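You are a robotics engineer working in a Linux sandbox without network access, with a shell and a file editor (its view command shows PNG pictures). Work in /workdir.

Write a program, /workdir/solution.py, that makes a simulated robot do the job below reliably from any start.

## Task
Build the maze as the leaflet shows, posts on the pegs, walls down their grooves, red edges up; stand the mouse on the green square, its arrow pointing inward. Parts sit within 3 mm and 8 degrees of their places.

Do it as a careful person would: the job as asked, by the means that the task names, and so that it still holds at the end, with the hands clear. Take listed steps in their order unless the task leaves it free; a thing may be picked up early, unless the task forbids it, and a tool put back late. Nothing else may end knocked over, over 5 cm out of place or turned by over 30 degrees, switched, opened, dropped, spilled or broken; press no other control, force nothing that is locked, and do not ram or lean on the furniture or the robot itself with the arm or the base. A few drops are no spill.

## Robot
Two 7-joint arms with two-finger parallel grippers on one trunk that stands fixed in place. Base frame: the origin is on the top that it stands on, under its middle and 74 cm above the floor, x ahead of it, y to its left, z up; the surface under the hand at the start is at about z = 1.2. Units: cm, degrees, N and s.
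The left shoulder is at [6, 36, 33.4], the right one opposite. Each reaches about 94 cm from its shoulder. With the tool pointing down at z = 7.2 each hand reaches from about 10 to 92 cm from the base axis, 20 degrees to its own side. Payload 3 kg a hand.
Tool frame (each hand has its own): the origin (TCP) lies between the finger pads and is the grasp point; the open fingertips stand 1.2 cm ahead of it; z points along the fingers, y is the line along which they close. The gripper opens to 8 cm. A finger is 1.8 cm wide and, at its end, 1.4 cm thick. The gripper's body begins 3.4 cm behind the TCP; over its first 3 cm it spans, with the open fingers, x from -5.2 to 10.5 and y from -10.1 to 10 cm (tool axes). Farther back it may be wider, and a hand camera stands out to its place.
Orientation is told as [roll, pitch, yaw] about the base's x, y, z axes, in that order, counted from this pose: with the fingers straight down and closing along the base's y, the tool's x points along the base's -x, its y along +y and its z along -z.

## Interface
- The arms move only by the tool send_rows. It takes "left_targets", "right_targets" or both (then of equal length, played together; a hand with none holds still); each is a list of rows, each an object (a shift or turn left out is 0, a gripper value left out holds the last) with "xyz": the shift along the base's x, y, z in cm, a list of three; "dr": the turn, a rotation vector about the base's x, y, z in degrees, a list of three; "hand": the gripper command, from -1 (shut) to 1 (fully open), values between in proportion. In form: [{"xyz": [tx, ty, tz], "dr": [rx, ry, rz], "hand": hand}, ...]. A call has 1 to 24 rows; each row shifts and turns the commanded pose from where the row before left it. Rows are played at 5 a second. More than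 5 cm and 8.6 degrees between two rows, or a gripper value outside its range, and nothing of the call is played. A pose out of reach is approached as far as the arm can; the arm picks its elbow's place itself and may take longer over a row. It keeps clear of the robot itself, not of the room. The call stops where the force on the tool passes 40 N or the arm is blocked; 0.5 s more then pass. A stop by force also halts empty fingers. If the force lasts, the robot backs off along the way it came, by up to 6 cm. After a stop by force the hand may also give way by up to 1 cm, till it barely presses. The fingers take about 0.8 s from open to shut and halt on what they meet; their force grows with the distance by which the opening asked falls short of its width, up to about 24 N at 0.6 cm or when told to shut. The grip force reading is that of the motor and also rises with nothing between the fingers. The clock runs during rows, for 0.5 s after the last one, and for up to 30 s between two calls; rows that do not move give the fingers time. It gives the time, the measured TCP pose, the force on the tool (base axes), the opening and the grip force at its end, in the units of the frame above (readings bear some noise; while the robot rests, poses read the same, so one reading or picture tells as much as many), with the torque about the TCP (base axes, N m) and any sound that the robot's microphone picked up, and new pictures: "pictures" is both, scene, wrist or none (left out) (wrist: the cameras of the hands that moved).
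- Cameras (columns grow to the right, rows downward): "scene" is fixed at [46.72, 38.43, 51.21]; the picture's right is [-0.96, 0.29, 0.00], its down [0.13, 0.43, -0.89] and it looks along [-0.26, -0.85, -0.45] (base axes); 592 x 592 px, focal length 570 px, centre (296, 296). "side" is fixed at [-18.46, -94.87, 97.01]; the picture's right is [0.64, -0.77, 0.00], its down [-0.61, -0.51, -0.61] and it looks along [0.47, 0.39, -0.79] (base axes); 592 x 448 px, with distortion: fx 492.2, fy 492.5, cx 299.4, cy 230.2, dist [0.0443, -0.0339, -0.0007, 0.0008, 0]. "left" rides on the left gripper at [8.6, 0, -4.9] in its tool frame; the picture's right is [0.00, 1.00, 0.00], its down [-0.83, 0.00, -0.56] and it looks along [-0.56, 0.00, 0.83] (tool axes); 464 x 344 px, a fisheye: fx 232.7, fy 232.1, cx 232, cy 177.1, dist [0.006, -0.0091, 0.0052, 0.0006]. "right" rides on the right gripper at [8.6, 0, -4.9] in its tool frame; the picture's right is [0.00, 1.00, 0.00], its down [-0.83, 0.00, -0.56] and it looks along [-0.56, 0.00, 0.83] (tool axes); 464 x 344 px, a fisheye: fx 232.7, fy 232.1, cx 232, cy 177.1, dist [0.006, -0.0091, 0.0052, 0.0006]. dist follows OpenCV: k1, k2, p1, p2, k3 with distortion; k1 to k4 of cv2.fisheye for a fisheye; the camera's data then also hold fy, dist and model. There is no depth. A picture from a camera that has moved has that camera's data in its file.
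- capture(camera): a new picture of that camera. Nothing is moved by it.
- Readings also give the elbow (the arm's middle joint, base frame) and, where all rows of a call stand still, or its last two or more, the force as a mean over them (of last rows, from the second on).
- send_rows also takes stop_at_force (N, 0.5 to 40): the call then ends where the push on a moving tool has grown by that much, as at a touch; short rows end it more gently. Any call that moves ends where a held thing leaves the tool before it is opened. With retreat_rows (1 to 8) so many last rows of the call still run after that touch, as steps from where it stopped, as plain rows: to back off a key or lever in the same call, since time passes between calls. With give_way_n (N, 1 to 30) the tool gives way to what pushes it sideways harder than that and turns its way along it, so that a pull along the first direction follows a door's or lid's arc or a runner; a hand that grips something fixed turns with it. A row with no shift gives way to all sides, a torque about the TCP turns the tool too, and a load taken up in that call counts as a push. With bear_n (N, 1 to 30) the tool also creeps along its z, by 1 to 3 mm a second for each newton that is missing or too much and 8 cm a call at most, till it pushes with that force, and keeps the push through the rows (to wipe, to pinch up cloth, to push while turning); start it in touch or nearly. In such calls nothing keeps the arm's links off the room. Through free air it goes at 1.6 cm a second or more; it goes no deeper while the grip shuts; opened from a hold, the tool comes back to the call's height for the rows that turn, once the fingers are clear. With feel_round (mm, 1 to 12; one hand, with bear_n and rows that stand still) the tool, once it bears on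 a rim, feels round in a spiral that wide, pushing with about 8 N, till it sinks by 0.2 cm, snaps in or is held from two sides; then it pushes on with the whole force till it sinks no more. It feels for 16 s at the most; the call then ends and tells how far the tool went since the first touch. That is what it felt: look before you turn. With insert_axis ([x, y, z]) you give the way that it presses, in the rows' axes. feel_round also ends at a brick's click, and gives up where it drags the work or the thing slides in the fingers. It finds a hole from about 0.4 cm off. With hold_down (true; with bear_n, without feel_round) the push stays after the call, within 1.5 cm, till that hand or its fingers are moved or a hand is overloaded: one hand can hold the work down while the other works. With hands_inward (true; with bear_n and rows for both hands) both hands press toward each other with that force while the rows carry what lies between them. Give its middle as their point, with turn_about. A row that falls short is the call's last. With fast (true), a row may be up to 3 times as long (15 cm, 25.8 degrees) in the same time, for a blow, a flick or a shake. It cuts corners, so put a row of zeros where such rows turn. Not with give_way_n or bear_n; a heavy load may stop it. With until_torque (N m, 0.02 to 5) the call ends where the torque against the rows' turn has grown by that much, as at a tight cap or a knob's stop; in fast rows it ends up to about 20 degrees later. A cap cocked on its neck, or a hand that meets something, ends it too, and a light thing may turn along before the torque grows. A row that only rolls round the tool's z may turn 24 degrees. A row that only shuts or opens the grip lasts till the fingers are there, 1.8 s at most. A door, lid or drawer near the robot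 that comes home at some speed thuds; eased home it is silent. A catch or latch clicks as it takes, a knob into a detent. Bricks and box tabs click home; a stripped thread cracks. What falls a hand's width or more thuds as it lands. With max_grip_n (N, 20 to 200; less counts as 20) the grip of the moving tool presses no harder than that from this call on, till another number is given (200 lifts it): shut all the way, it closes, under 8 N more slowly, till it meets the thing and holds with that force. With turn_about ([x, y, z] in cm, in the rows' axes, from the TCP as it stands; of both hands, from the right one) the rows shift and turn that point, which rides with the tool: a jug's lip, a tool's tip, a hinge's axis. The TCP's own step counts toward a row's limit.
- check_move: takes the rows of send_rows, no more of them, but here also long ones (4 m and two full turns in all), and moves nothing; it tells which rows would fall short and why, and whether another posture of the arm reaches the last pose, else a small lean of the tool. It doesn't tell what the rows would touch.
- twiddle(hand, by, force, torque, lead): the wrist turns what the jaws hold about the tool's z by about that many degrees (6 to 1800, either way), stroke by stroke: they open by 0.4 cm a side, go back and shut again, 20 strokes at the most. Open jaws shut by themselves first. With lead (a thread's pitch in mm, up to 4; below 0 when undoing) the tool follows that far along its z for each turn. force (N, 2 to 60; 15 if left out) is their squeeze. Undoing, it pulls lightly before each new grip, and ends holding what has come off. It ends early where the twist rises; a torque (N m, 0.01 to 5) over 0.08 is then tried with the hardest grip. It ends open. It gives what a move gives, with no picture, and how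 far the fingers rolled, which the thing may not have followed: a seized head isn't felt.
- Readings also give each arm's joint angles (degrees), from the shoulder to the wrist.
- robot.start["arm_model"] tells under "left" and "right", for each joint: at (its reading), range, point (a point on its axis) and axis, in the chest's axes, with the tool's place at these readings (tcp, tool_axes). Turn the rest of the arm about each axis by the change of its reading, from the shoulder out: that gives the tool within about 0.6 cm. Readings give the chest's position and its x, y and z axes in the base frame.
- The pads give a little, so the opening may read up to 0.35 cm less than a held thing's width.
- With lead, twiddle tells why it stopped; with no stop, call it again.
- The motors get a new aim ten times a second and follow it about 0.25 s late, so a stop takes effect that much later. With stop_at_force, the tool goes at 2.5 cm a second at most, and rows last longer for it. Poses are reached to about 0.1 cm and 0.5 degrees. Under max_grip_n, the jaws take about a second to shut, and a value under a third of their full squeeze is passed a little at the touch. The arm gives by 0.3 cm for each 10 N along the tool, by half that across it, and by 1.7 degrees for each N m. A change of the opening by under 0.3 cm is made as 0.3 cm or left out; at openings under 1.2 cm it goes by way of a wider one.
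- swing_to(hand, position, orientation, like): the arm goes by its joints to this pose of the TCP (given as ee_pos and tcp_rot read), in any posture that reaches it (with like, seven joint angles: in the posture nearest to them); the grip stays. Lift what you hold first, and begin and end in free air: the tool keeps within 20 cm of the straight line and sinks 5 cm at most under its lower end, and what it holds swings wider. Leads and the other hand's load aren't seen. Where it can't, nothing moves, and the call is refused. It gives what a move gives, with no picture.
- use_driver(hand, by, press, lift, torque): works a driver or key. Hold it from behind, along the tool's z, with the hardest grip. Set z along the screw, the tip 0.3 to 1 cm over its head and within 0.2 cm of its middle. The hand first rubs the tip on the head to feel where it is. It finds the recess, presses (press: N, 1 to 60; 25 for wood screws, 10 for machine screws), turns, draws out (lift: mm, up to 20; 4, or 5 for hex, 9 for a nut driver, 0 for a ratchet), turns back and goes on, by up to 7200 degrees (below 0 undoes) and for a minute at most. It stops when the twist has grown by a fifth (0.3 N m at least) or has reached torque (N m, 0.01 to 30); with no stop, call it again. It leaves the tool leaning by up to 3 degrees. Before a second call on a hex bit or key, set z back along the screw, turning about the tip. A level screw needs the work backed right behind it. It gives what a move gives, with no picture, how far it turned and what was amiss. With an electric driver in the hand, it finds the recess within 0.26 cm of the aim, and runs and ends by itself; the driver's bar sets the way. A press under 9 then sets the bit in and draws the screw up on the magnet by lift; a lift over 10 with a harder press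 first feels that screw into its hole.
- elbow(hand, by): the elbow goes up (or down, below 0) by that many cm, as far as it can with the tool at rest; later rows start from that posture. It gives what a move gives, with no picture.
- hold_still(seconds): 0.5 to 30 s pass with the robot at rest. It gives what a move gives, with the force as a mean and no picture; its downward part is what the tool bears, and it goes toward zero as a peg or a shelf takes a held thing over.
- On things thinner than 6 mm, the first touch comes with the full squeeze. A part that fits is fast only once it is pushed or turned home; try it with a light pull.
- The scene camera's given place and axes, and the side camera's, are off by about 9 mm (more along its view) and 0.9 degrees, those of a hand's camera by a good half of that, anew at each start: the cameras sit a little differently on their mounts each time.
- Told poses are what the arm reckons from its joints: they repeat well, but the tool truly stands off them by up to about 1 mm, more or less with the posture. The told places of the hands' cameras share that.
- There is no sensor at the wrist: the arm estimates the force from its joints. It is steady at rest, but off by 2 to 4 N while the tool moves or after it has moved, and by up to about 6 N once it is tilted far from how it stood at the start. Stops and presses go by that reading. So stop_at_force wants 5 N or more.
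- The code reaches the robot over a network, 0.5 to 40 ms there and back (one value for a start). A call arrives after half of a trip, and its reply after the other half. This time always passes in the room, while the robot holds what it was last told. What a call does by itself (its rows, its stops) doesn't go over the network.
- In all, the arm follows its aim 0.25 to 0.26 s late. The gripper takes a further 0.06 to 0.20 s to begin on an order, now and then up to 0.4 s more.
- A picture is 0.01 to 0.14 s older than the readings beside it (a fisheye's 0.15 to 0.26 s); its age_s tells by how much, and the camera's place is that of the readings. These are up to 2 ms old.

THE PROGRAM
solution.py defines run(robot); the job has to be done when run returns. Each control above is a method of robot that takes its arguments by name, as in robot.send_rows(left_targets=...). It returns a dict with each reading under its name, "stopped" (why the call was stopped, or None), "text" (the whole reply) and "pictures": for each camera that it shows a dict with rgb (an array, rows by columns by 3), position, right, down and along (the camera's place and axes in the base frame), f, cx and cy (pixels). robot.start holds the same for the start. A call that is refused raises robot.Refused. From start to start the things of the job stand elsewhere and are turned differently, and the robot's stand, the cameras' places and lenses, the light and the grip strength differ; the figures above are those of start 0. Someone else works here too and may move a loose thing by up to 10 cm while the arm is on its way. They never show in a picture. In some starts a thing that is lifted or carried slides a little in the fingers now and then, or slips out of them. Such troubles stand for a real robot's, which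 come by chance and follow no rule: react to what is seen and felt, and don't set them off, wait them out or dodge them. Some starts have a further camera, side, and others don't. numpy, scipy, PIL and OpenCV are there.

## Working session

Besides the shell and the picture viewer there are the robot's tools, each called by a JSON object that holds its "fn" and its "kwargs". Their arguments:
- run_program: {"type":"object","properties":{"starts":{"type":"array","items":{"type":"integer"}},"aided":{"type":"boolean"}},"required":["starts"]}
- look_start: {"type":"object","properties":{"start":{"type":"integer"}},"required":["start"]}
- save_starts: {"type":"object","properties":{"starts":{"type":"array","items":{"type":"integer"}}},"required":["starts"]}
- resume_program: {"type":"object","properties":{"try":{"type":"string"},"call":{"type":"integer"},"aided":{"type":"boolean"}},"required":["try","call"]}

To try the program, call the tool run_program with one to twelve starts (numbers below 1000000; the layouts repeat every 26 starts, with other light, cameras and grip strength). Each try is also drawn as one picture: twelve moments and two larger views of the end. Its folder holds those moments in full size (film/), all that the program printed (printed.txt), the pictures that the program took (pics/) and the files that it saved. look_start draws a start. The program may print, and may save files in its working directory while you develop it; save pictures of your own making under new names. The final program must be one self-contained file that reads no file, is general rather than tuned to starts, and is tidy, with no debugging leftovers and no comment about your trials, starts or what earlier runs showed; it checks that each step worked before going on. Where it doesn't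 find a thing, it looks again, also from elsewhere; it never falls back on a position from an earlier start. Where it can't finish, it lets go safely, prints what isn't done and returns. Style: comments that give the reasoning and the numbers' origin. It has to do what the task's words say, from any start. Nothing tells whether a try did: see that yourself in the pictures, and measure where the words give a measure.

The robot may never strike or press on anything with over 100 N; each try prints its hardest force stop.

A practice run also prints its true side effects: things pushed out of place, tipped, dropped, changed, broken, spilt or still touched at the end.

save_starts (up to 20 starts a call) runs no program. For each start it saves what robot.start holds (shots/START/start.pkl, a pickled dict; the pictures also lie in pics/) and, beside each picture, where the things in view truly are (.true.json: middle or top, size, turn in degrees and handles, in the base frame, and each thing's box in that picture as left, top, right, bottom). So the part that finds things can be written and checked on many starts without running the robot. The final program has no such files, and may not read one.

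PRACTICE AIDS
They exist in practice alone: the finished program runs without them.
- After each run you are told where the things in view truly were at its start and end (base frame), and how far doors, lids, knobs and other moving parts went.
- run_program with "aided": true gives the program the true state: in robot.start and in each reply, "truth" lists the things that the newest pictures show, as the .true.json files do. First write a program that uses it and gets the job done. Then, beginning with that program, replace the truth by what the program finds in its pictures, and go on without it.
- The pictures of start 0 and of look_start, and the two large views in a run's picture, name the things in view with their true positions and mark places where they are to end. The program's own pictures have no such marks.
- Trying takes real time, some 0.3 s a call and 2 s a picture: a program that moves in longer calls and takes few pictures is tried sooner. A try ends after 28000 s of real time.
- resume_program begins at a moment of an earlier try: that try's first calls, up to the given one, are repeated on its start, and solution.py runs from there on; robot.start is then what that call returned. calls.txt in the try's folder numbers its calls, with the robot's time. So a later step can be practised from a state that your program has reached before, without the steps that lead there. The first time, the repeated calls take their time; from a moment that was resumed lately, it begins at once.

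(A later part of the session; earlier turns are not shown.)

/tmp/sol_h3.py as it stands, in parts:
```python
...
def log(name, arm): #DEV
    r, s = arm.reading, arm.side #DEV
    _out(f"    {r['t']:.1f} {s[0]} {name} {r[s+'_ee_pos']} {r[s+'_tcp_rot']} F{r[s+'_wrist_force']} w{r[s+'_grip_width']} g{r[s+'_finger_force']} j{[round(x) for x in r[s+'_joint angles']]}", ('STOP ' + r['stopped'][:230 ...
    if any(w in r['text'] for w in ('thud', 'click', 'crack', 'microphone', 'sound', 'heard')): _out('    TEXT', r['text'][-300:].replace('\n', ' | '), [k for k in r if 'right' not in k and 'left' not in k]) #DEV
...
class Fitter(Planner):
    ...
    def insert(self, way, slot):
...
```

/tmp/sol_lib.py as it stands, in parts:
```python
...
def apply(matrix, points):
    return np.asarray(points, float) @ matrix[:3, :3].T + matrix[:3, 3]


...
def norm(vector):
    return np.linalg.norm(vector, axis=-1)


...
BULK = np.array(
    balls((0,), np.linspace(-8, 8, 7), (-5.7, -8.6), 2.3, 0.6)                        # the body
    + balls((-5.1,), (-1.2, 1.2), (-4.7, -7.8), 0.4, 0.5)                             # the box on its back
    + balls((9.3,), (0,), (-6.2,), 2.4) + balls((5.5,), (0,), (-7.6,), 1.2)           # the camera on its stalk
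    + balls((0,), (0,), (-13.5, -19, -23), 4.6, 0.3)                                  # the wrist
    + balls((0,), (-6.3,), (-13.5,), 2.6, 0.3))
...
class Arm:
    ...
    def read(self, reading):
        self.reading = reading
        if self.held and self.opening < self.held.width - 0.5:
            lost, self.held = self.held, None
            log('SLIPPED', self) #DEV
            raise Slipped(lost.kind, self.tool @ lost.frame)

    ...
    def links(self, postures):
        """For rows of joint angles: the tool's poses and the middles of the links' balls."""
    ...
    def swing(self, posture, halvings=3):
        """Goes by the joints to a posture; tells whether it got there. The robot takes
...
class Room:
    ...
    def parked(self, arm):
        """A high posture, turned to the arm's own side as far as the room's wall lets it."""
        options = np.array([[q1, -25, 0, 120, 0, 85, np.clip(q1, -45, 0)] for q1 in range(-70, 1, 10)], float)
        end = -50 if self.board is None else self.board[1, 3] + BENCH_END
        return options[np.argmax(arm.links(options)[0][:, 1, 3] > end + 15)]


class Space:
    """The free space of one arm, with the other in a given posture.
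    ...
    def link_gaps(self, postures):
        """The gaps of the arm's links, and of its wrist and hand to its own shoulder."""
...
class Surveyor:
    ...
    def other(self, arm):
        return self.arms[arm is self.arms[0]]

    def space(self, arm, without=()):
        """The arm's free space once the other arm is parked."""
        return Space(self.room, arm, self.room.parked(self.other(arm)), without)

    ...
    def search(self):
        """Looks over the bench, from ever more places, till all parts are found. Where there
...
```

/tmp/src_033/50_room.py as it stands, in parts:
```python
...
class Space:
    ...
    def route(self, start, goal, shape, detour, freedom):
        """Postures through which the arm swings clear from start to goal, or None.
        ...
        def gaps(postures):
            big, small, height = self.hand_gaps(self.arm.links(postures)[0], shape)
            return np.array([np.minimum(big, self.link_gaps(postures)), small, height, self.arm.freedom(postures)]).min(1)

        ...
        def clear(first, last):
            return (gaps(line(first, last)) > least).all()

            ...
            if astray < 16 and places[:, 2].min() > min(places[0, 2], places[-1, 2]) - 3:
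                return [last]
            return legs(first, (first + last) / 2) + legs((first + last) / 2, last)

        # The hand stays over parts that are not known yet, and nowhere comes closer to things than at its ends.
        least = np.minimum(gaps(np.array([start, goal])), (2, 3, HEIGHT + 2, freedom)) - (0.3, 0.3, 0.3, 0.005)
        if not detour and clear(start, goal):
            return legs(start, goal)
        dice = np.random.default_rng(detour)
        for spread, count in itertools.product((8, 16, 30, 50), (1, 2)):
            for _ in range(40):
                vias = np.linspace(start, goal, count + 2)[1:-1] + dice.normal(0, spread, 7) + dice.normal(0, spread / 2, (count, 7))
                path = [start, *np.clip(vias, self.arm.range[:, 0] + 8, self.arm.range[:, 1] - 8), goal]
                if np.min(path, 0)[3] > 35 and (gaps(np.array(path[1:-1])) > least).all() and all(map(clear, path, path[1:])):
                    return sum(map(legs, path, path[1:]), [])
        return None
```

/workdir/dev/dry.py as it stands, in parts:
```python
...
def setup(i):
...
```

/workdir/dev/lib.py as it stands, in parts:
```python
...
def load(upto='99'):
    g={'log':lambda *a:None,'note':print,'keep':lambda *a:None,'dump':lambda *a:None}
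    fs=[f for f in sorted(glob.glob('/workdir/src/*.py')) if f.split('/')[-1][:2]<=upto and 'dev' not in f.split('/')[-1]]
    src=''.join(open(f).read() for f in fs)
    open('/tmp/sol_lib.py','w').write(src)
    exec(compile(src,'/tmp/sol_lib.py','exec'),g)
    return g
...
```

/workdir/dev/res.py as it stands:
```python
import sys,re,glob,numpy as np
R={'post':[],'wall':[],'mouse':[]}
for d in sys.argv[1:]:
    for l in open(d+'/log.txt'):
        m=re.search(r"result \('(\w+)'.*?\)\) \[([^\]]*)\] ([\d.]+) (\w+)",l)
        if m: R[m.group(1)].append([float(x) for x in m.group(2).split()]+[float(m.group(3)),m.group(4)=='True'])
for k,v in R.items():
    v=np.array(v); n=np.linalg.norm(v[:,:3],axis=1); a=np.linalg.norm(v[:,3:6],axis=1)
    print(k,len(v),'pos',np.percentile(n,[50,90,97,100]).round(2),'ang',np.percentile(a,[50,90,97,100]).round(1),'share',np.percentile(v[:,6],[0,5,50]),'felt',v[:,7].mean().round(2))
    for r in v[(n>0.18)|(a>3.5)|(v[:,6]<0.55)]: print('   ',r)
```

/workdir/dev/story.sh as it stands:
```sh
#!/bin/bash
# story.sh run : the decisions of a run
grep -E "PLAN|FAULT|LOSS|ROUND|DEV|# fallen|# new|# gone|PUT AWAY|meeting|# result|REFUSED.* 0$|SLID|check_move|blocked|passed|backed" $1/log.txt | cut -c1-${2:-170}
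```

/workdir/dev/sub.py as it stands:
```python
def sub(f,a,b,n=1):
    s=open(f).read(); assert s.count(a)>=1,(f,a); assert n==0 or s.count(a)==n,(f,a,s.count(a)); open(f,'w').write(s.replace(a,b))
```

```bash
cd /workdir; for s in 45 123 120 146 106 109 110 115 118 121 122; do echo "== $s"; bash dev/story.sh runs/034_start$s 200 | grep -E "FAULT|LOSS|gone|fallen|PUSH|DRAG|PUT AWAY|NO PLAN|check_move|REFUSED|passed" | cut -c1-190 | head -24; done; python dev/res.py runs/034*
```

```text
== 45
  # LOSS a wall slipped out of the fingers [39.9  6.5  8.2 -0.1 -6.1 92.6]
  # fallen wall [39.18 11.27  0.5 ] [0. 1. 0.] area 25.1 shares [0.66, 0.73, 0.41, 0.47]
  # REFUSED swing right [-4.0, 5.0, 43.0, 165.0, 148.0, -20.0, 5.0] [-13.0, 6.0, 52.0, 166.0, 158.0, -22.0, 3.0] [ 19.5 -30.3   9.3] [   0.  -10. -122.] 0
  # check_move: right hand would fall short: row 1 (row 1: the arm would meet the robot's body; short by 5.7 cm and 0.0 degrees; no clear posture reaches the last pose from here; it does wit
  # FAULT the wall cannot be taken as planned
  # PLAN ('wall', (2, 0), (3, 0)) left wall [ 18.8 -32.1   1.8] ('DRAG', array([-0.7, 12. ,  0. ]), array([ 19.5, -30.1,   5.1, -22. ,  35.8,  60.4])) 6.09 relay
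  # REFUSED swing left [36.0, 36.0, 36.0, 114.0, 45.0, 11.0, 77.0] [42.0, 41.0, 40.0, 114.0, 45.0, 6.0, 87.0] [ 19.5 -30.1  11.6] [-0. 40. 63.] 0
  # gone wall [ 18.8 -32.1   1.8]
  # LOSS a wall slipped out of the fingers [ 8.1  6.9  6.5 -0.3 -0.   1.6]
  # PUT AWAY left wall
  # LOSS a wall slipped out of the fingers [ 33.8   0.5  11.2  14.2  13.4 126.5]
  # fallen wall [33.54  4.9   0.47] [-0.01 -1.   -0.05] area 24.5 shares [0.41, 0.48, 0.57, 0.56]
  # PUT AWAY right wall
  # PUT AWAY left wall
  # PUT AWAY right wall
  # PUT AWAY left wall
== 123
  # REFUSED swing right [-5.0, 5.0, 44.0, 165.0, 148.0, -20.0, 5.0] [-13.0, 7.0, 53.0, 165.0, 157.0, -22.0, 4.0] [ 19.5 -30.1   9.3] [   0.  -10. -122.] 0
  # check_move: right hand would fall short: row 1 (row 1: the arm would meet the robot's body; short by 6.2 cm and 0.0 degrees; no clear posture reaches the last pose from here; it does wit
  # FAULT the wall cannot be taken as planned
  # REFUSED swing right [-7.0, 6.0, 46.0, 165.0, 159.0, -22.0, 1.0] [-7.0, 6.0, 46.0, 165.0, 159.0, -22.0, 1.0] [ 19.5 -30.1   9.3] [  -0.  -10. -122.] 0
  # REFUSED swing right [-7.0, 6.0, 46.0, 165.0, 159.0, -22.0, 1.0] [-7.0, 6.0, 46.0, 165.0, 159.0, -22.0, 1.0] [ 19.5 -30.1   9.3] [  -0.  -10. -122.] 0
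  # REFUSED swing right [-7.0, 6.0, 46.0, 165.0, 160.0, -22.0, 1.0] [-7.0, 6.0, 46.0, 165.0, 159.0, -22.0, 1.0] [ 19.5 -30.1   9.3] [  -0.  -10. -123.] 0
  # REFUSED swing right [-7.0, 6.0, 46.0, 165.0, 160.0, -22.0, 1.0] [-7.0, 6.0, 46.0, 165.0, 159.0, -22.0, 1.0] [ 19.5 -30.2   9.3] [  -0.  -10. -123.] 0
  # REFUSED swing right [-7.0, 6.0, 46.0, 165.0, 160.0, -22.0, 1.0] [-7.0, 6.0, 46.0, 165.0, 159.0, -22.0, 1.0] [ 19.5 -30.2   9.3] [  -0.  -10. -123.] 0
  # REFUSED swing right [-7.0, 6.0, 46.0, 165.0, 160.0, -22.0, 1.0] [-7.0, 6.0, 46.0, 165.0, 159.0, -21.0, 1.0] [ 19.5 -30.2   9.3] [  -0.  -10. -123.] 0
  # check_move: right hand would fall short: row 1 (row 1: the arm would meet the robot's body; short by 6.5 cm and 0.0 degrees; no clear posture reaches the last pose from here; it does wit
  # FAULT the wall cannot be taken as planned
  # PLAN ('wall', (2, 0), (3, 0)) left wall [ 18.9 -31.9   1.8] ('DRAG', array([-0.6, 12. ,  0. ]), array([ 19.6, -30. ,   5.1,  -0.9,  40. ,   2.5])) 5.74 relay
  # gone wall [ 18.9 -31.9   1.8]
  # PUT AWAY left wall
== 120
  # PUT AWAY left post
  # REFUSED swing right [54.0, 48.0, 14.0, 78.0, -14.0, 56.0, 71.0] [59.0, 53.0, 14.0, 75.0, -14.0, 54.0, 76.0] [32.4 33.4  9.3] [-0.  0. -0.] 0
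  # LOSS a wall slipped out of the fingers [ 9.9 16.2  5.6  0.1 -0.3 11.6]
  # PLAN ('wall', (2, 0), (3, 0)) left wall [16.9 35.1  1.8] ('DRAG', array([ 6.1, 10.3,  0. ]), array([ 17.9,  38.3,   5. ,  15.9,  58.5, -27.6])) 6.79 relay
  # gone wall [16.9 35.1  1.8]
== 146
  # PUT AWAY left post
  # PLAN ('wall', (2, 0), (3, 0)) left wall [16.9 35.1  1.8] ('DRAG', array([ 6.1, 10.3,  0. ]), array([ 17.9,  38.4,   5. ,  15.9,  58.5, -27.6])) 5.62 relay
  # gone wall [16.9 35.1  1.8]
  # gone wall [22.  -3.3  5.8]
  # fallen wall [22.03 -4.11  4.98] [-0.53 -0.02  0.85] area 6.7 shares [0.78, 0.28, 0.5, 0.29]
  # PUT AWAY left wall
  # PUT AWAY right wall
== 106
  # PUT AWAY right post
  # PUT AWAY right post
  # FAULT the fingers met something on their way down
  # FAULT the fingers met something on their way down
  # FAULT the fingers met something on their way down to a wall
  # gone wall [ 26.7 -19.    2.6]
  # FAULT a wall is no longer where it was
  # fallen wall [ 26.23 -18.9    4.99] [0.5  0.02 0.86] area 9.1 shares [0.71, 0.21, 0.48, 0.24]
  # LOSS a wall slipped out of the fingers [  25.3  -19.     9.6  -47.6    0.2 -173.2]
  # fallen wall [ 24.5  -19.11   5.47] [-0.79  0.    0.61] area 8.1 shares [0.48, 0.18, 0.34, 0.18]
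  # PUT AWAY left wall
  # PUT AWAY right wall
  # PUT AWAY right wall
  # FAULT the fingers met something on their way down
  # gone wall [ 22.  -33.4   4.3]
  # REFUSED swing right [-85.0, 18.0, 110.0, 167.0, 130.0, -24.0, 34.0] [-89.0, 20.0, 115.0, 167.0, 138.0, -29.0, 36.0] [ 24.8 -32.5  12.7] [   0.   -0. -150.] 0
  # fallen wall [ 22.02 -32.67   5.04] [-0.52 -0.02  0.85] area 6.1 shares [0.4, 0.23, 0.6, 0.26]
  # PUT AWAY right wall
  # PUT AWAY left wall
  # PUT AWAY right wall
    1122.5 r rows [10.58, -61.65, 2.1] [-0.1, 0.1, 34.7] F[0.4, -2.7, 1.0] w2.24 g19.4 j[15, 43, -63, 166, 102, 38, -179] STOP stopped in row 1 (right hand): the force on the tool passed its
== 109
  # PUT AWAY right wall
== 110
  # check_move: left hand would fall short: row 1 (row 1: the arm would meet the robot's body; short by 1.2 cm and 0.0 degrees; no clear posture reaches the last pose from here; it does with
  # FAULT the post cannot be taken as planned
  # PUT AWAY right wall
  # PUT AWAY left post
  # PUT AWAY left wall
== 115
  # REFUSED swing right [51.0, 50.0, 23.0, 86.0, -14.0, 45.0, -65.0] [52.0, 55.0, 25.0, 77.0, -15.0, 48.0, -57.0] [29.6 35.6  9.3] [ -0. -10. 133.] 0
  # PUT AWAY left post
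  # LOSS a wall slipped out of the fingers [  13.3   14.7    7.1   -2.7    2.2 -157.2]
    654.0 l rows [15.56, 24.27, 3.11] [0.4, 47.9, -103.3] F[-0.4, -0.5, -2.3] w1.94 g0.1 j[50, 15, 17, 168, -41, 49, 6] STOP stopped in row 8 (left hand): the force on the tool passed its li
  # PUT AWAY left wall
== 118
  # FAULT the fingers did not close on the post
  # FAULT the fingers did not close on the post
  # FAULT the fingers did not close on the post
  # FAULT the fingers did not close on the post
  # PLAN ('post', (3, 2)) left post [ 10.9 -25.    1.8] ('DRAG', array([-0.3,  8. ,  0. ]), array([ 11.4, -24.7,   5. , -16.6,  58.4,  28.8])) 1.66 relay
  # gone post [ 10.9 -25.    1.8]
  # fallen post [ 10.5  -22.01   0.8 ] [-0.  1.  0.] area 5.4 shares [0.8, 0.86, 0.46, 0.63]
  # PUT AWAY left post
  # PUT AWAY left post
  # PUT AWAY right post
  # FAULT the wall does not go in
  # PUT AWAY right wall
  # gone wall [19.9 -8.2  1.8]
  # FAULT a wall is no longer where it was
== 121
  # PUT AWAY right post
  # REFUSED swing right [38.0, 45.0, 40.0, 102.0, -17.0, 52.0, -94.0] [37.0, 51.0, 45.0, 98.0, -16.0, 52.0, -101.0] [17.7 27.4  9.3] [   0.  -22. -176.] 0
  # PUT AWAY right wall
  # PUT AWAY left wall
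== 122
post 72 pos [0.03 0.05 0.06 0.06] ang [0.1 0.3 0.4 0.5] share [0.62  0.942 1.   ] felt 1.0
wall 113 pos [0.08 0.14 0.45 3.67] ang [0.2 1.  1.6 4.1] share [0.18 0.62 0.88] felt 0.82
    [-0.04  0.01 -0.42 -0.29 -1.69  0.18  0.56  0.  ]
    [-0.    0.01  1.34 -0.34 -0.66  1.53  0.5   0.  ]
    [-0.01 -0.    3.67  0.03 -0.36  0.88  0.33  0.  ]
    [ 0.03 -0.01 -0.2   0.09  0.18  0.24  0.88  0.  ]
    [ 0.02  0.01 -0.23 -0.25 -0.95  0.3   1.    0.  ]
    [ 0.02  0.01 -0.25 -0.31 -1.14 -0.22  0.97  0.  ]
    [ 0.08 -0.01 -0.    0.04  0.1  -0.36  0.5   1.  ]
    [-0.01  0.    0.47 -0.08 -1.13  0.16  0.86  0.  ]
    [ 0.01 -0.02 -0.22  0.52 -0.6  -0.25  1.    0.  ]
    [-0.04 -0.02  2.85  0.5  -1.71  0.05  0.5   0.  ]
    [ 0.04  0.01  0.01 -0.15  4.11 -0.2   0.18  0.  ]
mouse 12 pos [0.09 0.17 0.2  0.2 ] ang [0.2 0.5 0.6 0.6] share [0.79 0.79 0.86] felt 0.92
    [ 0.11 -0.17  0.    0.01  0.   -0.22  0.85  1.  ]
    [ 0.17 -0.06  0.   -0.01  0.    0.51  0.82  1.  ]
```

```bash
cd /workdir; grep -n "PLAN ('wall', (1, 1), (1, 2))" runs/034_start127/log.txt | cut -c1-100; awk '/PLAN \(.wall., \(1, 1\), \(1, 2\)\)/{f=1} f' runs/034_start127/log.txt | grep -v -E "# (view|sight|held|  seen|again|result|engaged|seated)" | cut -c1-200 | sed -n 1,75p
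```

```text
531:  # PLAN ('wall', (1, 1), (1, 2)) right wall [29.1 37.1  1.8] ([0.0, 0.0, 2.8], [0.0, 1.0, 0.0],
579:  # PLAN ('wall', (1, 1), (1, 2)) right wall [29.1 37.1  1.8] ([0.0, 0.0, 2.8], [0.0, 1.0, 0.0],
600:  # PLAN ('wall', (1, 1), (1, 2)) right wall [ 27.4 -39.8   1.8] ([0.0, 0.0, 2.8], [0.0, 1.0, 0.
603:  # PLAN ('wall', (1, 1), (1, 2)) right wall [11.6  3.3  1.8] ([-1.8, 0.0, 2.8], [0.0, 1.0, 0.0]
  # PLAN ('wall', (1, 1), (1, 2)) right wall [29.1 37.1  1.8] ([0.0, 0.0, 2.8], [0.0, 1.0, 0.0], 0, 0, 0) 1.47 direct short 0.0
    477.0 r rows [31.56, -12.91, 9.56] [0.1, 0.1, 90.4] F[0.9, -0.3, -2.3] w1.95 g0.0 j[56, -1, -15, 166, -1, 15, -47] 
    479.9 r swing(1) [44.83, 25.79, 27.68] [-20.3, -16.4, 103.6] F[-0.8, -2.3, -1.2] w1.95 g0.1 j[16, 34, 49, 100, -47, 37, -14] 
  # REFUSED swing right [16.0, 34.0, 49.0, 100.0, -47.0, 37.0, -14.0] [40.0, 77.0, 65.0, 61.0, -66.0, 75.0, 50.0] [29.1 37.1  9.3] [-0.  0. 45.] 3
    481.4 r swing(0) [36.47, 34.62, 20.94] [-4.0, -14.7, 75.7] F[0.0, -1.7, 0.2] w1.95 g0.1 j[28, 56, 56, 80, -56, 56, 18] 
  # REFUSED swing right [28.0, 56.0, 56.0, 80.0, -56.0, 56.0, 18.0] [40.0, 77.0, 65.0, 61.0, -66.0, 75.0, 50.0] [29.1 37.1  9.3] [-0.  0. 45.] 2
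    482.5 r swing(3) [32.72, 36.77, 15.88] [0.4, -8.5, 60.3] F[-0.2, 0.4, 0.1] w1.95 g0.0 j[35, 64, 57, 71, -58, 64, 34] 
  # REFUSED swing right [35.0, 64.0, 57.0, 71.0, -58.0, 64.0, 34.0] [40.0, 77.0, 65.0, 61.0, -66.0, 75.0, 50.0] [29.1 37.1  9.3] [-0.  0. 45.] 1
  # REFUSED swing right [35.0, 64.0, 57.0, 71.0, -58.0, 64.0, 34.0] [37.0, 71.0, 61.0, 66.0, -62.0, 69.0, 42.0] [30.7 37.2 12.8] [ 1. -4. 53.] 0
  # check_move: right hand would fall short: row 1 (row 1: the arm would meet the other arm; short by 2.5 cm and 6.0 degrees; no clear posture reaches the last pose from here; it does with the tool tu
    484.6 r swing(4) [35.29, 36.69, 16.81] [2.2, 1.5, 48.1] F[-0.1, 1.0, -2.5] w1.95 g0.0 j[41, 72, 61, 51, -55, 81, 36] 
  # REFUSED swing right [41.0, 72.0, 61.0, 51.0, -55.0, 81.0, 36.0] [36.0, 90.0, 84.0, 61.0, -87.0, 85.0, 52.0] [29.1 37.1  9.3] [-0.  0. 45.] 3
  # REFUSED swing right [41.0, 72.0, 61.0, 51.0, -55.0, 81.0, 36.0] [39.0, 81.0, 73.0, 56.0, -71.0, 83.0, 44.0] [31.6 36.6 11.6] [-0.  2. 47.] 2
    485.6 r swing(1) [33.4, 36.59, 13.79] [0.9, 2.3, 48.1] F[0.0, 0.1, -0.5] w1.95 g0.0 j[39, 77, 69, 53, -65, 82, 40] 
  # REFUSED swing right [39.0, 77.0, 69.0, 53.0, -65.0, 82.0, 40.0] [39.0, 81.0, 73.0, 56.0, -71.0, 83.0, 44.0] [31.6 36.6 11.6] [-0.  2. 47.] 1
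    486.4 r swing(2) [32.57, 36.59, 12.66] [0.2, 2.4, 47.5] F[1.0, 0.9, -2.2] w1.95 g0.1 j[40, 78, 68, 54, -65, 82, 42] 
  # REFUSED swing right [40.0, 78.0, 68.0, 54.0, -65.0, 82.0, 42.0] [39.0, 81.0, 73.0, 56.0, -71.0, 83.0, 44.0] [31.6 36.6 11.6] [-0.  2. 47.] 0
    487.6 r rows [31.56, 36.65, 11.58] [0.2, 2.4, 47.6] F[1.6, -0.7, -0.8] w1.95 g0.1 j[38, 83, 77, 56, -75, 85, 44] 
    487.6 r swing(4) [31.56, 36.65, 11.58] [0.2, 2.4, 47.6] F[1.6, -0.7, -0.8] w1.95 g0.1 j[38, 83, 77, 56, -75, 85, 44] 
  # REFUSED swing right [38.0, 83.0, 77.0, 56.0, -75.0, 85.0, 44.0] [36.0, 90.0, 84.0, 61.0, -87.0, 85.0, 52.0] [29.1 37.1  9.3] [-0.  0. 45.] 2
  # REFUSED swing right [38.0, 83.0, 77.0, 56.0, -75.0, 85.0, 44.0] [37.0, 87.0, 81.0, 58.0, -81.0, 85.0, 48.0] [30.2 36.8 10.2] [-0.  1. 46.] 1
  # REFUSED swing right [38.0, 83.0, 77.0, 56.0, -75.0, 85.0, 44.0] [38.0, 85.0, 79.0, 57.0, -78.0, 85.0, 46.0] [30.9 36.7 10.8] [ 0.  2. 47.] 0
  # check_move: right hand would fall short: row 1 (row 1: the arm would meet the other arm; short by 1.0 cm and 1.0 degrees; no clear posture reaches the last pose from here; it does with the tool tu
    491.3 r swing(6) [60.55, 16.32, 73.94] [47.5, -41.1, -30.8] F[-1.3, 1.0, -0.3] w1.95 g0.0 j[6, 35, 75, 54, -70, 62, 77] 
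    493.3 r swing(3) [30.24, 6.99, 108.38] [120.5, -33.3, -94.3] F[-0.4, 0.0, 0.1] w1.95 g0.1 j[-28, -10, 82, 51, -74, 43, 111] 
    495.6 r swing(1) [15.65, -22.08, 118.64] [129.9, 2.5, 144.9] F[0.8, 1.0, -3.1] w1.95 g0.1 j[-83, -39, 35, 44, -80, 68, 111] 
    497.1 r swing(1) [9.13, 2.58, 108.59] [114.3, 31.7, 93.8] F[-1.5, 1.3, -3.2] w1.95 g0.0 j[-114, -55, 8, 41, -78, 78, 111] 
    499.4 r swing(0) [34.57, 23.15, 82.01] [72.9, 54.4, 27.5] F[-1.1, 0.7, -1.4] w1.95 g0.2 j[-142, -70, -16, 37, -80, 90, 111] 
  # REFUSED swing right [-142.0, -70.0, -16.0, 37.0, -80.0, 90.0, 111.0] [-144.0, -93.0, -90.0, 61.0, -93.0, 88.0, 52.0] [29.1 37.1  9.3] [-0.  0. 45.] 3
    501.2 r swing(0) [32.22, 39.1, 50.16] [37.7, 14.4, 13.2] F[-1.0, 1.0, -0.6] w1.95 g0.1 j[-143, -82, -54, 49, -86, 89, 82] 
  # REFUSED swing right [-143.0, -82.0, -54.0, 49.0, -86.0, 89.0, 82.0] [-144.0, -93.0, -90.0, 61.0, -93.0, 88.0, 52.0] [29.1 37.1  9.3] [-0.  0. 45.] 2
    502.5 r swing(1) [30.91, 40.93, 30.0] [20.0, 1.2, 25.2] F[1.0, 0.4, 0.6] w1.95 g0.1 j[-144, -87, -73, 55, -88, 88, 67] 
  # REFUSED swing right [-144.0, -87.0, -73.0, 55.0, -88.0, 88.0, 67.0] [-144.0, -93.0, -90.0, 61.0, -93.0, 88.0, 52.0] [29.1 37.1  9.3] [-0.  0. 45.] 1
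    503.5 r swing(0) [30.03, 39.75, 19.5] [10.1, -1.2, 34.4] F[0.3, 1.5, -0.7] w1.95 g0.1 j[-144, -91, -81, 58, -91, 88, 60] 
  # REFUSED swing right [-144.0, -91.0, -81.0, 58.0, -91.0, 88.0, 60.0] [-144.0, -93.0, -90.0, 61.0, -93.0, 88.0, 52.0] [29.1 37.1  9.3] [-0.  0. 45.] 0
  # check_move: right hand would fall short: row 1 (row 1: the arm would meet the other arm; short by 10.1 cm and 14.0 degrees; no clear posture reaches the last pose from here; it does with the tool 
    504.7 r swing(2) [42.93, 36.42, 14.6] [20.8, 2.5, 18.9] F[1.3, 0.2, 0.4] w1.95 g0.1 j[-156, -90, -93, 59, -76, 70, 62] 
  # REFUSED swing right [-156.0, -90.0, -93.0, 59.0, -76.0, 70.0, 62.0] [-140.0, -77.0, -115.0, 61.0, -66.0, 75.0, 50.0] [29.1 37.1  9.3] [-0.  0. 45.] 3
    505.8 r swing(1) [34.79, 37.54, 11.58] [10.2, 0.0, 32.9] F[1.0, 0.3, -0.5] w1.95 g0.2 j[-148, -82, -106, 60, -69, 71, 56] 
  # REFUSED swing right [-148.0, -82.0, -106.0, 60.0, -69.0, 71.0, 56.0] [-140.0, -77.0, -115.0, 61.0, -66.0, 75.0, 50.0] [29.1 37.1  9.3] [-0.  0. 45.] 2
    506.7 r swing(1) [31.68, 37.5, 10.3] [5.0, -0.2, 38.9] F[1.2, 0.7, 0.1] w1.95 g0.0 j[-144, -79, -112, 60, -66, 72, 53] 
  # REFUSED swing right [-144.0, -79.0, -112.0, 60.0, -66.0, 72.0, 53.0] [-140.0, -77.0, -115.0, 61.0, -66.0, 75.0, 50.0] [29.1 37.1  9.3] [-0.  0. 45.] 1
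  # REFUSED swing right [-144.0, -79.0, -112.0, 60.0, -66.0, 72.0, 53.0] [-142.0, -78.0, -114.0, 61.0, -66.0, 74.0, 51.0] [30.3 37.3  9.8] [ 3. -0. 42.] 0
    507.8 r rows [30.35, 37.34, 9.81] [2.7, -0.4, 42.2] F[0.3, -0.7, -0.6] w1.95 g0.1 j[-144, -84, -104, 61, -77, 78, 53] 
    507.8 r swing(10) [30.35, 37.34, 9.81] [2.7, -0.4, 42.2] F[0.3, -0.7, -0.6] w1.95 g0.1 j[-144, -84, -104, 61, -77, 78, 53] 
  # REFUSED swing right [-144.0, -84.0, -104.0, 61.0, -77.0, 78.0, 53.0] [-140.0, -77.0, -115.0, 61.0, -66.0, 75.0, 50.0] [29.1 37.1  9.3] [-0.  0. 45.] 0
  # check_move: right hand would fall short: row 1 (row 1: the arm would meet the other arm; short by 1.4 cm and 4.0 degrees; no clear posture reaches the last pose from here; it does with the tool tu
  # FAULT no clear way for the right arm
  # PLAN ('wall', (1, 1), (1, 2)) right wall [29.1 37.1  1.8] ([0.0, 0.0, 2.8], [0.0, 1.0, 0.0], 0, 0, 0) 1.47 direct short 0.0
    511.6 r rows [30.3, 37.36, 9.82] [2.7, -0.4, 42.2] F[0.6, -0.6, -0.8] w1.95 g0.0 j[-144, -84, -104, 61, -77, 78, 53] 
  # REFUSED swing right [-144.0, -84.0, -104.0, 61.0, -77.0, 78.0, 53.0] [-144.0, -90.0, -96.0, 61.0, -87.0, 85.0, -128.0] [29.1 37.1  9.3] [   0.   -0. -135.] 3
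  # REFUSED swing right [-144.0, -84.0, -104.0, 61.0, -77.0, 78.0, 53.0] [-144.0, -87.0, -100.0, 61.0, -82.0, 82.0, -38.0] [29.5 37.3  9.5] [ -0.  -1. 134.] 2
  # REFUSED swing right [-144.0, -84.0, -104.0, 61.0, -77.0, 78.0, 53.0] [-144.0, -86.0, -102.0, 61.0, -79.0, 80.0, 7.0] [29.9 37.3  9.7] [ 1. -2. 88.] 1
  # REFUSED swing right [-144.0, -84.0, -104.0, 61.0, -77.0, 78.0, 53.0] [-144.0, -85.0, -103.0, 61.0, -78.0, 79.0, 30.0] [30.1 37.4  9.8] [ 2. -1. 65.] 0
  # check_move: right hand would fall short: row 1 (row 1: the arm would meet the other arm; short by 0.1 cm and 7.0 degrees; no clear posture reaches the last pose from here; it does with the tool tu
  # REFUSED swing right [-144.0, -84.0, -104.0, 61.0, -77.0, 78.0, 53.0] [-140.0, -88.0, -91.0, 52.0, -81.0, 84.0, -38.0] [28.4 40.2 15.2] [  2.  -9. 129.] 3
  # REFUSED swing right [-144.0, -84.0, -104.0, 61.0, -77.0, 78.0, 53.0] [-142.0, -86.0, -97.0, 56.0, -79.0, 81.0, 8.0] [29.2 39.1 12.8] [ 5. -4. 86.] 2
  # REFUSED swing right [-144.0, -84.0, -104.0, 61.0, -77.0, 78.0, 53.0] [-143.0, -85.0, -101.0, 59.0, -78.0, 80.0, 30.0] [29.7 38.3 11.4] [ 4. -2. 64.] 1
  # REFUSED swing right [-144.0, -84.0, -104.0, 61.0, -77.0, 78.0, 53.0] [-144.0, -85.0, -102.0, 60.0, -77.0, 79.0, 41.0] [30.  37.9 10.6] [ 3. -1. 53.] 0
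  # check_move: right hand would fall short: row 1 (row 1: the arm would meet the other arm; short by 1.0 cm and 12.0 degrees; no clear posture reaches the last pose from here; it does with the tool t
  # REFUSED swing right [-144.0, -84.0, -104.0, 61.0, -77.0, 78.0, 53.0] [-142.0, -81.0, -109.0, 61.0, -73.0, 78.0, -129.0] [29.1 37.1  9.3] [   0.   -0. -135.] 3
  # REFUSED swing right [-144.0, -84.0, -104.0, 61.0, -77.0, 78.0, 53.0] [-143.0, -83.0, -106.0, 61.0, -75.0, 78.0, -38.0] [29.6 37.3  9.6] [ -0.  -1. 134.] 2
  # REFUSED swing right [-144.0, -84.0, -104.0, 61.0, -77.0, 78.0, 53.0] [-144.0, -84.0, -105.0, 61.0, -76.0, 78.0, 7.0] [29.9 37.3  9.7] [ 1. -2. 88.] 1
  # REFUSED swing right [-144.0, -84.0, -104.0, 61.0, -77.0, 78.0, 53.0] [-144.0, -84.0, -104.0, 61.0, -76.0, 78.0, 30.0] [30.1 37.4  9.8] [ 2. -1. 65.] 0
    515.0 r rows [30.09, 37.34, 9.8] [2.0, -1.1, 65.3] F[-0.2, 0.5, 0.4] w1.95 g0.1 j[-145, -90, -95, 60, -86, 84, 30] 
    515.0 r swing(10) [30.09, 37.34, 9.8] [2.0, -1.1, 65.3] F[-0.2, 0.5, 0.4] w1.95 g0.1 j[-145, -90, -95, 60, -86, 84, 30] 
  # REFUSED swing right [-145.0, -90.0, -95.0, 60.0, -86.0, 84.0, 30.0] [-144.0, -84.0, -105.0, 61.0, -76.0, 78.0, 7.0] [29.9 37.3  9.7] [ 1. -2. 88.] 0
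  # check_move: right hand would fall short: row 1 (row 1: the arm would meet the other arm; short by 0.2 cm and 21.0 degrees; no clear posture reaches the last pose from here; it does with the tool t
  # FAULT no clear way for the right arm
  # PLAN ('wall', (1, 1), (1, 2)) right wall [ 27.4 -39.8   1.8] ([0.0, 0.0, 2.8], [0.0, 1.0, 0.0], 24, 0, 0) 2.04 direct short 0.0
    519.8 r rows [30.11, 37.34, 9.77] [1.9, -1.1, 65.0] F[-0.6, 0.4, 0.3] w1.95 g0.0 j[-145, -90, -95, 60, -86, 84, 31] 
  # FAULT no clear way for the right arm
  # PLAN ('wall', (1, 1), (1, 2)) right wall [11.6  3.3  1.8] ([-1.8, 0.0, 2.8], [0.0, 1.0, 0.0], -10, 0, 0) 2.37 direct short 0.0
    530.0 r rows [30.11, 37.34, 9.77] [1.9, -1.1, 65.0] F[-0.4, 0.3, 0.5] w1.95 g0.0 j[-145, -90, -95, 60, -86, 84, 31] 
    532.4 r swing(1) [61.73, 20.98, 24.39] [-35.6, 20.9, 102.4] F[0.7, -1.0, -0.4] w1.95 g0.0 j[-156, -53, -135, 71, -80, 71, -24] 
```

```bash
cd /workdir; sed -n '603,900p' runs/034_start127/log.txt | grep -E "PLAN|swing\(|FAULT|check_move|REFUSED.* 0$" | cut -c1-175 | sed -E 's/ F\[[^]]*\]//' | awk '!/PLAN|FAULT/ || (n++<22)' | head -70
```

```text
  # PLAN ('wall', (1, 1), (1, 2)) right wall [11.6  3.3  1.8] ([-1.8, 0.0, 2.8], [0.0, 1.0, 0.0], -10, 0, 0) 2.37 direct short 0.0
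    532.4 r swing(1) [61.73, 20.98, 24.39] [-35.6, 20.9, 102.4] w1.95 g0.0 j[-156, -53, -135, 71, -80, 71, -24] 
    534.6 r swing(0) [56.21, 10.67, 27.31] [9.3, 38.8, 177.6] w1.95 g0.0 j[-152, -24, -156, 103, -60, 55, -88] 
    536.7 r swing(8) [12.48, 4.81, 9.29] [-0.1, -9.8, -120.0] w1.95 g0.0 j[-152, -15, -132, 147, -15, 33, -150] 
    545.1 r swing(0) [38.2, 10.84, 10.5] [0.0, -10.2, 179.9] w0.96 g22.8 j[-154, -29, -152, 118, -8, 42, -122] 
  # PLAN ('wall', (3, 0), (4, 0)) left wall [ 27.4 -39.8   1.8] ([0.0, 0.0, 2.8], [0.0, 1.0, 0.0], 0, 0, 0) 2.52 direct short 0.0
  # FAULT no clear way for the right arm
  # PLAN ('wall', (3, 0), (4, 0)) left wall [29.1 37.1  1.8] ([0.0, 0.0, 2.8], [0.0, 1.0, 0.0], 24, 0, 0) 2.7 direct short 0.0
  # FAULT no clear way for the right arm
  # PLAN ('wall', (3, 0), (4, 0)) right wall [ 27.4 -39.8   1.8] ([1.8, 0.0, 2.8], [0.0, 1.0, 0.0], 24, 0, 0) 2.8 direct short 0.0
  # FAULT no clear way for the right arm
  # PLAN ('wall', (3, 0), (4, 0)) left wall [ 27.4 -39.8   1.8] ([0.0, 0.0, 2.8], [0.0, 1.0, 0.0], 0, 0, 0) 2.98 direct short 0.0
  # FAULT no clear way for the right arm
  # PLAN ('wall', (3, 0), (4, 0)) left wall [29.1 37.1  1.8] ([-1.8, 0.0, 2.8], [0.0, 1.0, 0.0], -10, 0, 0) 3.23 direct short 0.0
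  # FAULT no clear way for the right arm
  # PLAN ('wall', (3, 0), (4, 0)) left wall [29.1 37.1  1.8] ([1.8, 0.0, 2.8], [0.0, 1.0, 0.0], 24, 0, 0) 3.52 direct short 0.0
  # FAULT no clear way for the right arm
  # PLAN ('wall', (3, 0), (4, 0)) left wall [ 27.4 -39.8   1.8] ([1.8, 0.0, 2.8], [0.0, 1.0, 0.0], 0, 0, 0) 3.6 direct short 0.0
  # FAULT no clear way for the right arm
  # PLAN ('wall', (3, 0), (4, 0)) right wall [29.1 37.1  1.8] ([0.0, 0.0, 2.8], [0.0, 1.0, 0.0], -10, 0, 0) 3.62 direct short 0.0
    653.9 r swing(2) [29.05, 37.12, 9.3] [0.0, -10.1, 44.9] w1.95 g0.0 j[-141, -68, -126, 74, -65, 59, 57] 
  # FAULT no clear way for the right arm
    680.1 r swing(0) [36.46, 37.26, 9.3] [0.0, -10.0, 44.9] w0.96 g22.5 j[-142, -72, -127, 63, -63, 61, 47] 
  # PLAN ('wall', (3, 0), (4, 0)) right wall [36.4 37.3  1.8] ([0.0, 0.0, 2.8], [0.0, 1.0, 0.0], 24, 0, 0) 1.26 direct short 0.0
    698.8 r swing(0) [36.45, 37.3, 9.35] [-0.2, 24.0, -135.1] w1.95 g0.1 j[-146, -68, -129, 76, -79, 48, -118] 
    707.5 r swing(0) [34.3, 16.19, 14.99] [-6.2, 14.2, 158.6] w0.96 g22.6 j[-148, -24, -148, 121, -44, 38, -64] 
    709.5 r swing(4) [21.93, -13.09, 10.51] [-0.1, 23.9, 90.1] w0.96 g22.6 j[-148, 6, -150, 164, -13, 43, -19] 
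  # PLAN ('wall', (1, 0), (2, 0)) right wall [ 27.4 -39.8   1.8] ([0.0, 0.0, 2.8], [0.0, 1.0, 0.0], -10, 0, 0) 2.98 direct short 0.0
  # FAULT no clear way for the right arm
  # PLAN ('wall', (1, 0), (2, 0)) right wall [ 27.4 -39.8   1.8] ([1.8, 0.0, 2.8], [0.0, 1.0, 0.0], 12, 0, 0) 3.72 direct short 0.0
  # FAULT no clear way for the right arm
```

```bash
cd /workdir; export OMP_NUM_THREADS=1; grep -c "no clear way" runs/0{20,23,24,25,26,27,28,29,30,32,34}*/log.txt | grep -v ":0"; grep -h "meet the other arm" runs/0{20,23,24,25,26,27,28,29,30,32,34}*/log.txt -l; cat > /tmp/k1.py <<'EOF'
import sys,re,glob; sys.path.insert(0,'dev')
from dry import *
P=setup(23); room=P.room; R,L=P.arms
print(room.parked(L))
def parts(arm,q,oq):
    sp=Space(room,arm,oq); tools,m=arm.links(np.array(q,float))
    hand=apply(tools[0],BULK[:,:3]*arm.mirror)
    pts=np.vstack([m[0],hand]); r=np.r_[Arm.LINK_RADII,BULK[:,4]]
    d=norm(pts[:,None]-sp.other[0])-sp.other[1]-r[:,None]
    i,j=np.unravel_index(d.argmin(),d.shape)
    return 'gap %.1f'%sp.link_gaps(np.array([q],float))[0],'nearest',i,j,round(d.min(),1),'wrist',m[0,0].round(1),'d0 %.1f'%d[0].min(),'to shoulder %.1f'%norm(m[0,0]-L.shoulder), 'hand %.1f'%d[13:].min()
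for tag,q in [('bad',[40,77,65,61,-66,75,50]),('bad',[37,71,61,66,-62,69,42]),('ok',[35,64,57,71,-58,64,34]),('ok',[40,78,68,54,-65,82,42]),('ok',[38,83,77,56,-75,85,44]),('bad',[38,85,79,57,-78,85,46]),
   ('ok',[-144,-84,-104,61,-77,78,53]),('bad',[-144,-85,-103,61,-78,79,30]),('ok',[-145,-90,-95,60,-86,84,30]),('ok',[-141,-68,-126,74,-65,59,57]),('ok',[-146,-68,-129,76,-79,48,-118]),('ref',[59,53,14,75,-14,54,76]),('ref',[52,55,25,77,-15,48,-57]),('ref',[37,51,45,98,-16,52,-101])]:
    print(tag,q,*parts(R,q,room.parked(L)))
EOF
python /tmp/k1.py; grep -h "l swing" runs/034_start127/log.txt | tail -2 | cut -c1-200
```

```text
runs/020_start42/log.txt:17
runs/023_start68/log.txt:1
runs/023_start75/log.txt:3
runs/034_start127/log.txt:51
runs/023_start75/log.txt
runs/034_start127/log.txt
[-70. -25.   0. 120.   0.  85. -45.]
bad [40, 77, 65, 61, -66, 75, 50] gap -0.5 nearest 1 11 1.5 wrist [29.6 28.5 30.7] d0 7.3 to shoulder 24.9 hand 5.9
bad [37, 71, 61, 66, -62, 69, 42] gap 1.6 nearest 1 11 3.6 wrist [31.4 26.9 32.9] d0 9.3 to shoulder 26.9 hand 7.6
ok [35, 64, 57, 71, -58, 64, 34] gap 3.2 nearest 1 11 5.2 wrist [32.3 25.2 35.7] d0 10.9 to shoulder 28.5 hand 8.1
ok [40, 78, 68, 54, -65, 82, 42] gap 2.1 nearest 1 11 4.1 wrist [33.1 28.5 33.4] d0 10.6 to shoulder 28.1 hand 10.3
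ok [38, 83, 77, 56, -75, 85, 44] gap 1.6 nearest 1 11 3.6 wrist [32.4 28.4 32.8] d0 9.8 to shoulder 27.4 hand 9.2
bad [38, 85, 79, 57, -78, 85, 46] gap 0.8 nearest 1 11 2.8 wrist [31.4 28.6 31.7] d0 8.9 to shoulder 26.5 hand 8.0
ok [-144, -84, -104, 61, -77, 78, 53] gap 1.5 nearest 1 11 3.5 wrist [31.4 27.8 30.3] d0 9.3 to shoulder 26.9 hand 7.6
bad [-144, -85, -103, 61, -78, 79, 30] gap 1.4 nearest 1 11 3.4 wrist [31.2 27.9 29.9] d0 9.2 to shoulder 26.7 hand 7.4
ok [-145, -90, -95, 60, -86, 84, 30] gap 2.1 nearest 1 11 4.1 wrist [32.1 27.7 30.1] d0 10.0 to shoulder 27.6 hand 8.4
ok [-141, -68, -126, 74, -65, 59, 57] gap -0.7 nearest 35 11 2.2 wrist [27.6 26.1 28.8] d0 6.8 to shoulder 24.2 hand 2.2
ok [-146, -68, -129, 76, -79, 48, -118] gap 6.1 nearest 35 11 7.0 wrist [33.2 23.1 26.3] d0 13.6 to shoulder 30.9 hand 7.0
ref [59, 53, 14, 75, -14, 54, 76] gap 1.3 nearest 1 11 3.3 wrist [30.4 24.9 29.7] d0 9.6 to shoulder 27.1 hand 9.3
ref [52, 55, 25, 77, -15, 48, -57] gap 1.1 nearest 1 11 3.1 wrist [29.8 24.5 28.6] d0 9.4 to shoulder 26.8 hand 9.0
ref [37, 51, 45, 98, -16, 52, -101] gap 0.5 nearest 34 11 3.8 wrist [24.  19.6 29. ] d0 8.0 to shoulder 24.8 hand 3.8
    411.2 l swing(1) [63.37, 22.06, 35.65] [0.8, -6.7, -5.4] F[1.3, -1.6, -2.2] w1.66 g0.1 j[2, 3, 12, 113, -3, 58, 10] 
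    413.8 l swing(2) [20.29, 75.28, 49.65] [0.0, 0.1, 24.9] F[2.2, -1.6, 0.8] w1.66 g0.0 j[-67, -25, -2, 120, -1, 85, -44] 
```

```bash
cd /workdir; export OMP_NUM_THREADS=1; cat > /tmp/k2.py <<'EOF'
import sys,re,glob; sys.path.insert(0,'dev')
from dry import *
P=setup(23); room=P.room; R,L=P.arms
print(R.shoulder,L.shoulder)
for q in ([40,77,65,61,-66,75,50],[-141,-68,-126,74,-65,59,57]): print(R.links(np.array(q,float))[0][0][:3,3].round(1))
for i in range(26):
    s=pickle.load(open(f'shots/{i}/start.pkl','rb')); print(i,s['chest position'],np.round(s['arm_model']['right']['point'][0],2),np.round(s['arm_model']['left']['point'][0],2),np.round(s['chest axes'][0],4)) if i%5==0 else 0
for f in sorted(glob.glob('runs/034_start127/v*.pkl'))[::25]:
    d=pickle.load(open(f,'rb'))['reading']; print(d['chest position'],d['chest axes'][0],d['left_joint angles'],[ (a.links(np.array(d[a.side+'_joint angles']))[0][0][:3,3]-d[a.side+'_ee_pos']).round(2) for a in P.arms])
EOF
python /tmp/k2.py
```

```text
[  6.01 -36.01  33.4 ] [ 6.01 35.99 33.4 ]
[28.9 37.5 10.1]
[28.2 37.4  9.3]
0 [0.01, -0.0, 33.4] [  6. -36.   0.] [ 6. 36.  0.] [1.e+00 4.e-04 0.e+00]
5 [0.0, 0.01, 33.4] [  6. -36.   0.] [ 6. 36.  0.] [1.e+00 4.e-04 0.e+00]
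10 [0.01, 0.01, 33.42] [  6. -36.   0.] [ 6. 36.  0.] [1.e+00 4.e-04 0.e+00]
15 [-0.0, -0.01, 33.4] [  6. -36.   0.] [ 6. 36.  0.] [1. 0. 0.]
20 [0.02, 0.01, 33.39] [  6. -36.   0.] [ 6. 36.  0.] [1.e+00 4.e-04 0.e+00]
25 [-0.02, -0.0, 33.4] [  6. -36.   0.] [ 6. 36.  0.] [1.e+00 4.e-04 0.e+00]
[-0.01, -0.0, 33.4] [1.0, 0.0, 0.0] [-67.1, -25.1, -2.3, 120.0, -1.0, 84.8, -44.1] [array([-0.01,  0.05,  0.04]), array([0.02, 0.01, 0.02])]
[-0.01, -0.0, 33.4] [1.0, 0.0, 0.0] [24.6, 10.4, 26.4, 150.3, -13.0, 20.8, 62.6] [array([ 0.03, -0.04,  0.03]), array([ 0.06, -0.01,  0.02])]
[-0.01, -0.0, 33.4] [1.0, 0.0, 0.0] [46.5, 30.6, 1.4, 120.3, -19.8, 23.9, 65.4] [array([ 0.03,  0.  , -0.01]), array([-0.06, -0.06,  0.02])]
```

```bash
cd /workdir; export OMP_NUM_THREADS=1; cat > /tmp/k3.py <<'EOF'
import sys,re,glob; sys.path.insert(0,'dev')
from dry import *
P=setup(23); room=P.room; R,L=P.arms; room.loose=[]
Q=[]
for s in (127,120,146,110,115):
    for l in open(f'runs/034_start{s}/log.txt'):
        m=re.search(r" ([lr]) swing.*\[([-\d., ]+)\] \[[-\d., ]+\] F.* j(\[.*\])",l)
        if m and float(m.group(2).split(',')[2])<12.5: Q.append((m.group(1),np.array(eval(m.group(3)),float)))
dice=np.random.default_rng(0); print(len(Q))
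pairs=[('r',np.array(q,float),room.parked(R)) for q in ([-154,-29,-152,118,-8,42,-122],[-148,6,-150,164,-13,43,-19],[-145,-90,-95,60,-86,84,31])]
for _ in range(200):
    a,b=(Q[i] for i in dice.integers(len(Q),size=2))
    if a[0]==b[0] and max(abs(a[1][0]),abs(b[1][0]))<120: pairs.append((a[0],a[1],b[1]))
res=[]
for s,a,b in pairs:
    arm=R if s=='r' else L; t=time.time()
    w=P.space(arm).route(a,b,arm.hand(2),0,0.05)
    res.append((w is not None, w and len(w), w and sum(np.abs(np.diff([a]+w,axis=0)).max(1))/np.abs(a-b).max().clip(1), w and arm.links(np.array(w))[0][:,2,3].max(), time.time()-t))
print(res[:3]); r=np.array([x for x in res[3:] if x[0]],float); print(len(r),len(res)-3,r.mean(0).round(2),r.max(0).round(2))
EOF
timeout 280 python /tmp/k3.py; cat > /tmp/e3.py <<'EOF'
import sys; sys.path.insert(0,'dev')
from sub import sub
f='src/50_room.py'
s=open(f).read()
a=s.index("        dice = np.random.default_rng(detour)\n")
s=s[:a]+'''        # Clear paths grow from both ends, by way of random postures ever farther off the line, till two of them meet.
        dice, trees = np.random.default_rng(detour), ([[start]], [[goal]])
        for spread in np.geomspace(6, 60, 900):
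            via = start + dice.random() * (goal - start) + dice.normal(0, spread, 7)
            via = np.clip(via, self.arm.range[:, 0] + 8, self.arm.range[:, 1] - 8)
            if via[3] > 35 and (gaps(via[None]) > least).all():
                # From either end itself if that is clear, else from the nearest of its paths.
                paths = [next((path + [via] for path in tree[:1] + sorted(tree[1:], key=lambda path: norm(path[-1] - via))[:2]
                               if clear(path[-1], via)), None) for tree in trees]
                if all(paths):
                    path = paths[0] + paths[1][-2::-1]
                    return sum(map(legs, path, path[1:]), [])
                for tree, path in zip(trees, paths):
                    tree += [path] if path else []
        return None
'''
open(f,'w').write(s)
EOF
python /tmp/e3.py; timeout 280 python /tmp/k3.py
```

```text
203
[(False, None, None, None, 0.6887133121490479), (False, None, None, None, 0.5278856754302979), (False, None, None, None, 0.6194572448730469)]
98 99 [ 1.    1.6   1.13 14.54  0.1 ] [ 1.    4.    5.42 45.19  2.12]
203
[(False, None, None, None, 8.694315195083618), (False, None, None, None, 8.048071146011353), (True, 10, np.float64(2.5433950776306125), np.float64(97.89481710061078), 3.4400055408477783)]
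99 99 [ 1.    1.78  1.04 14.67  0.19] [ 1.    6.    1.92 45.36  6.24]
```

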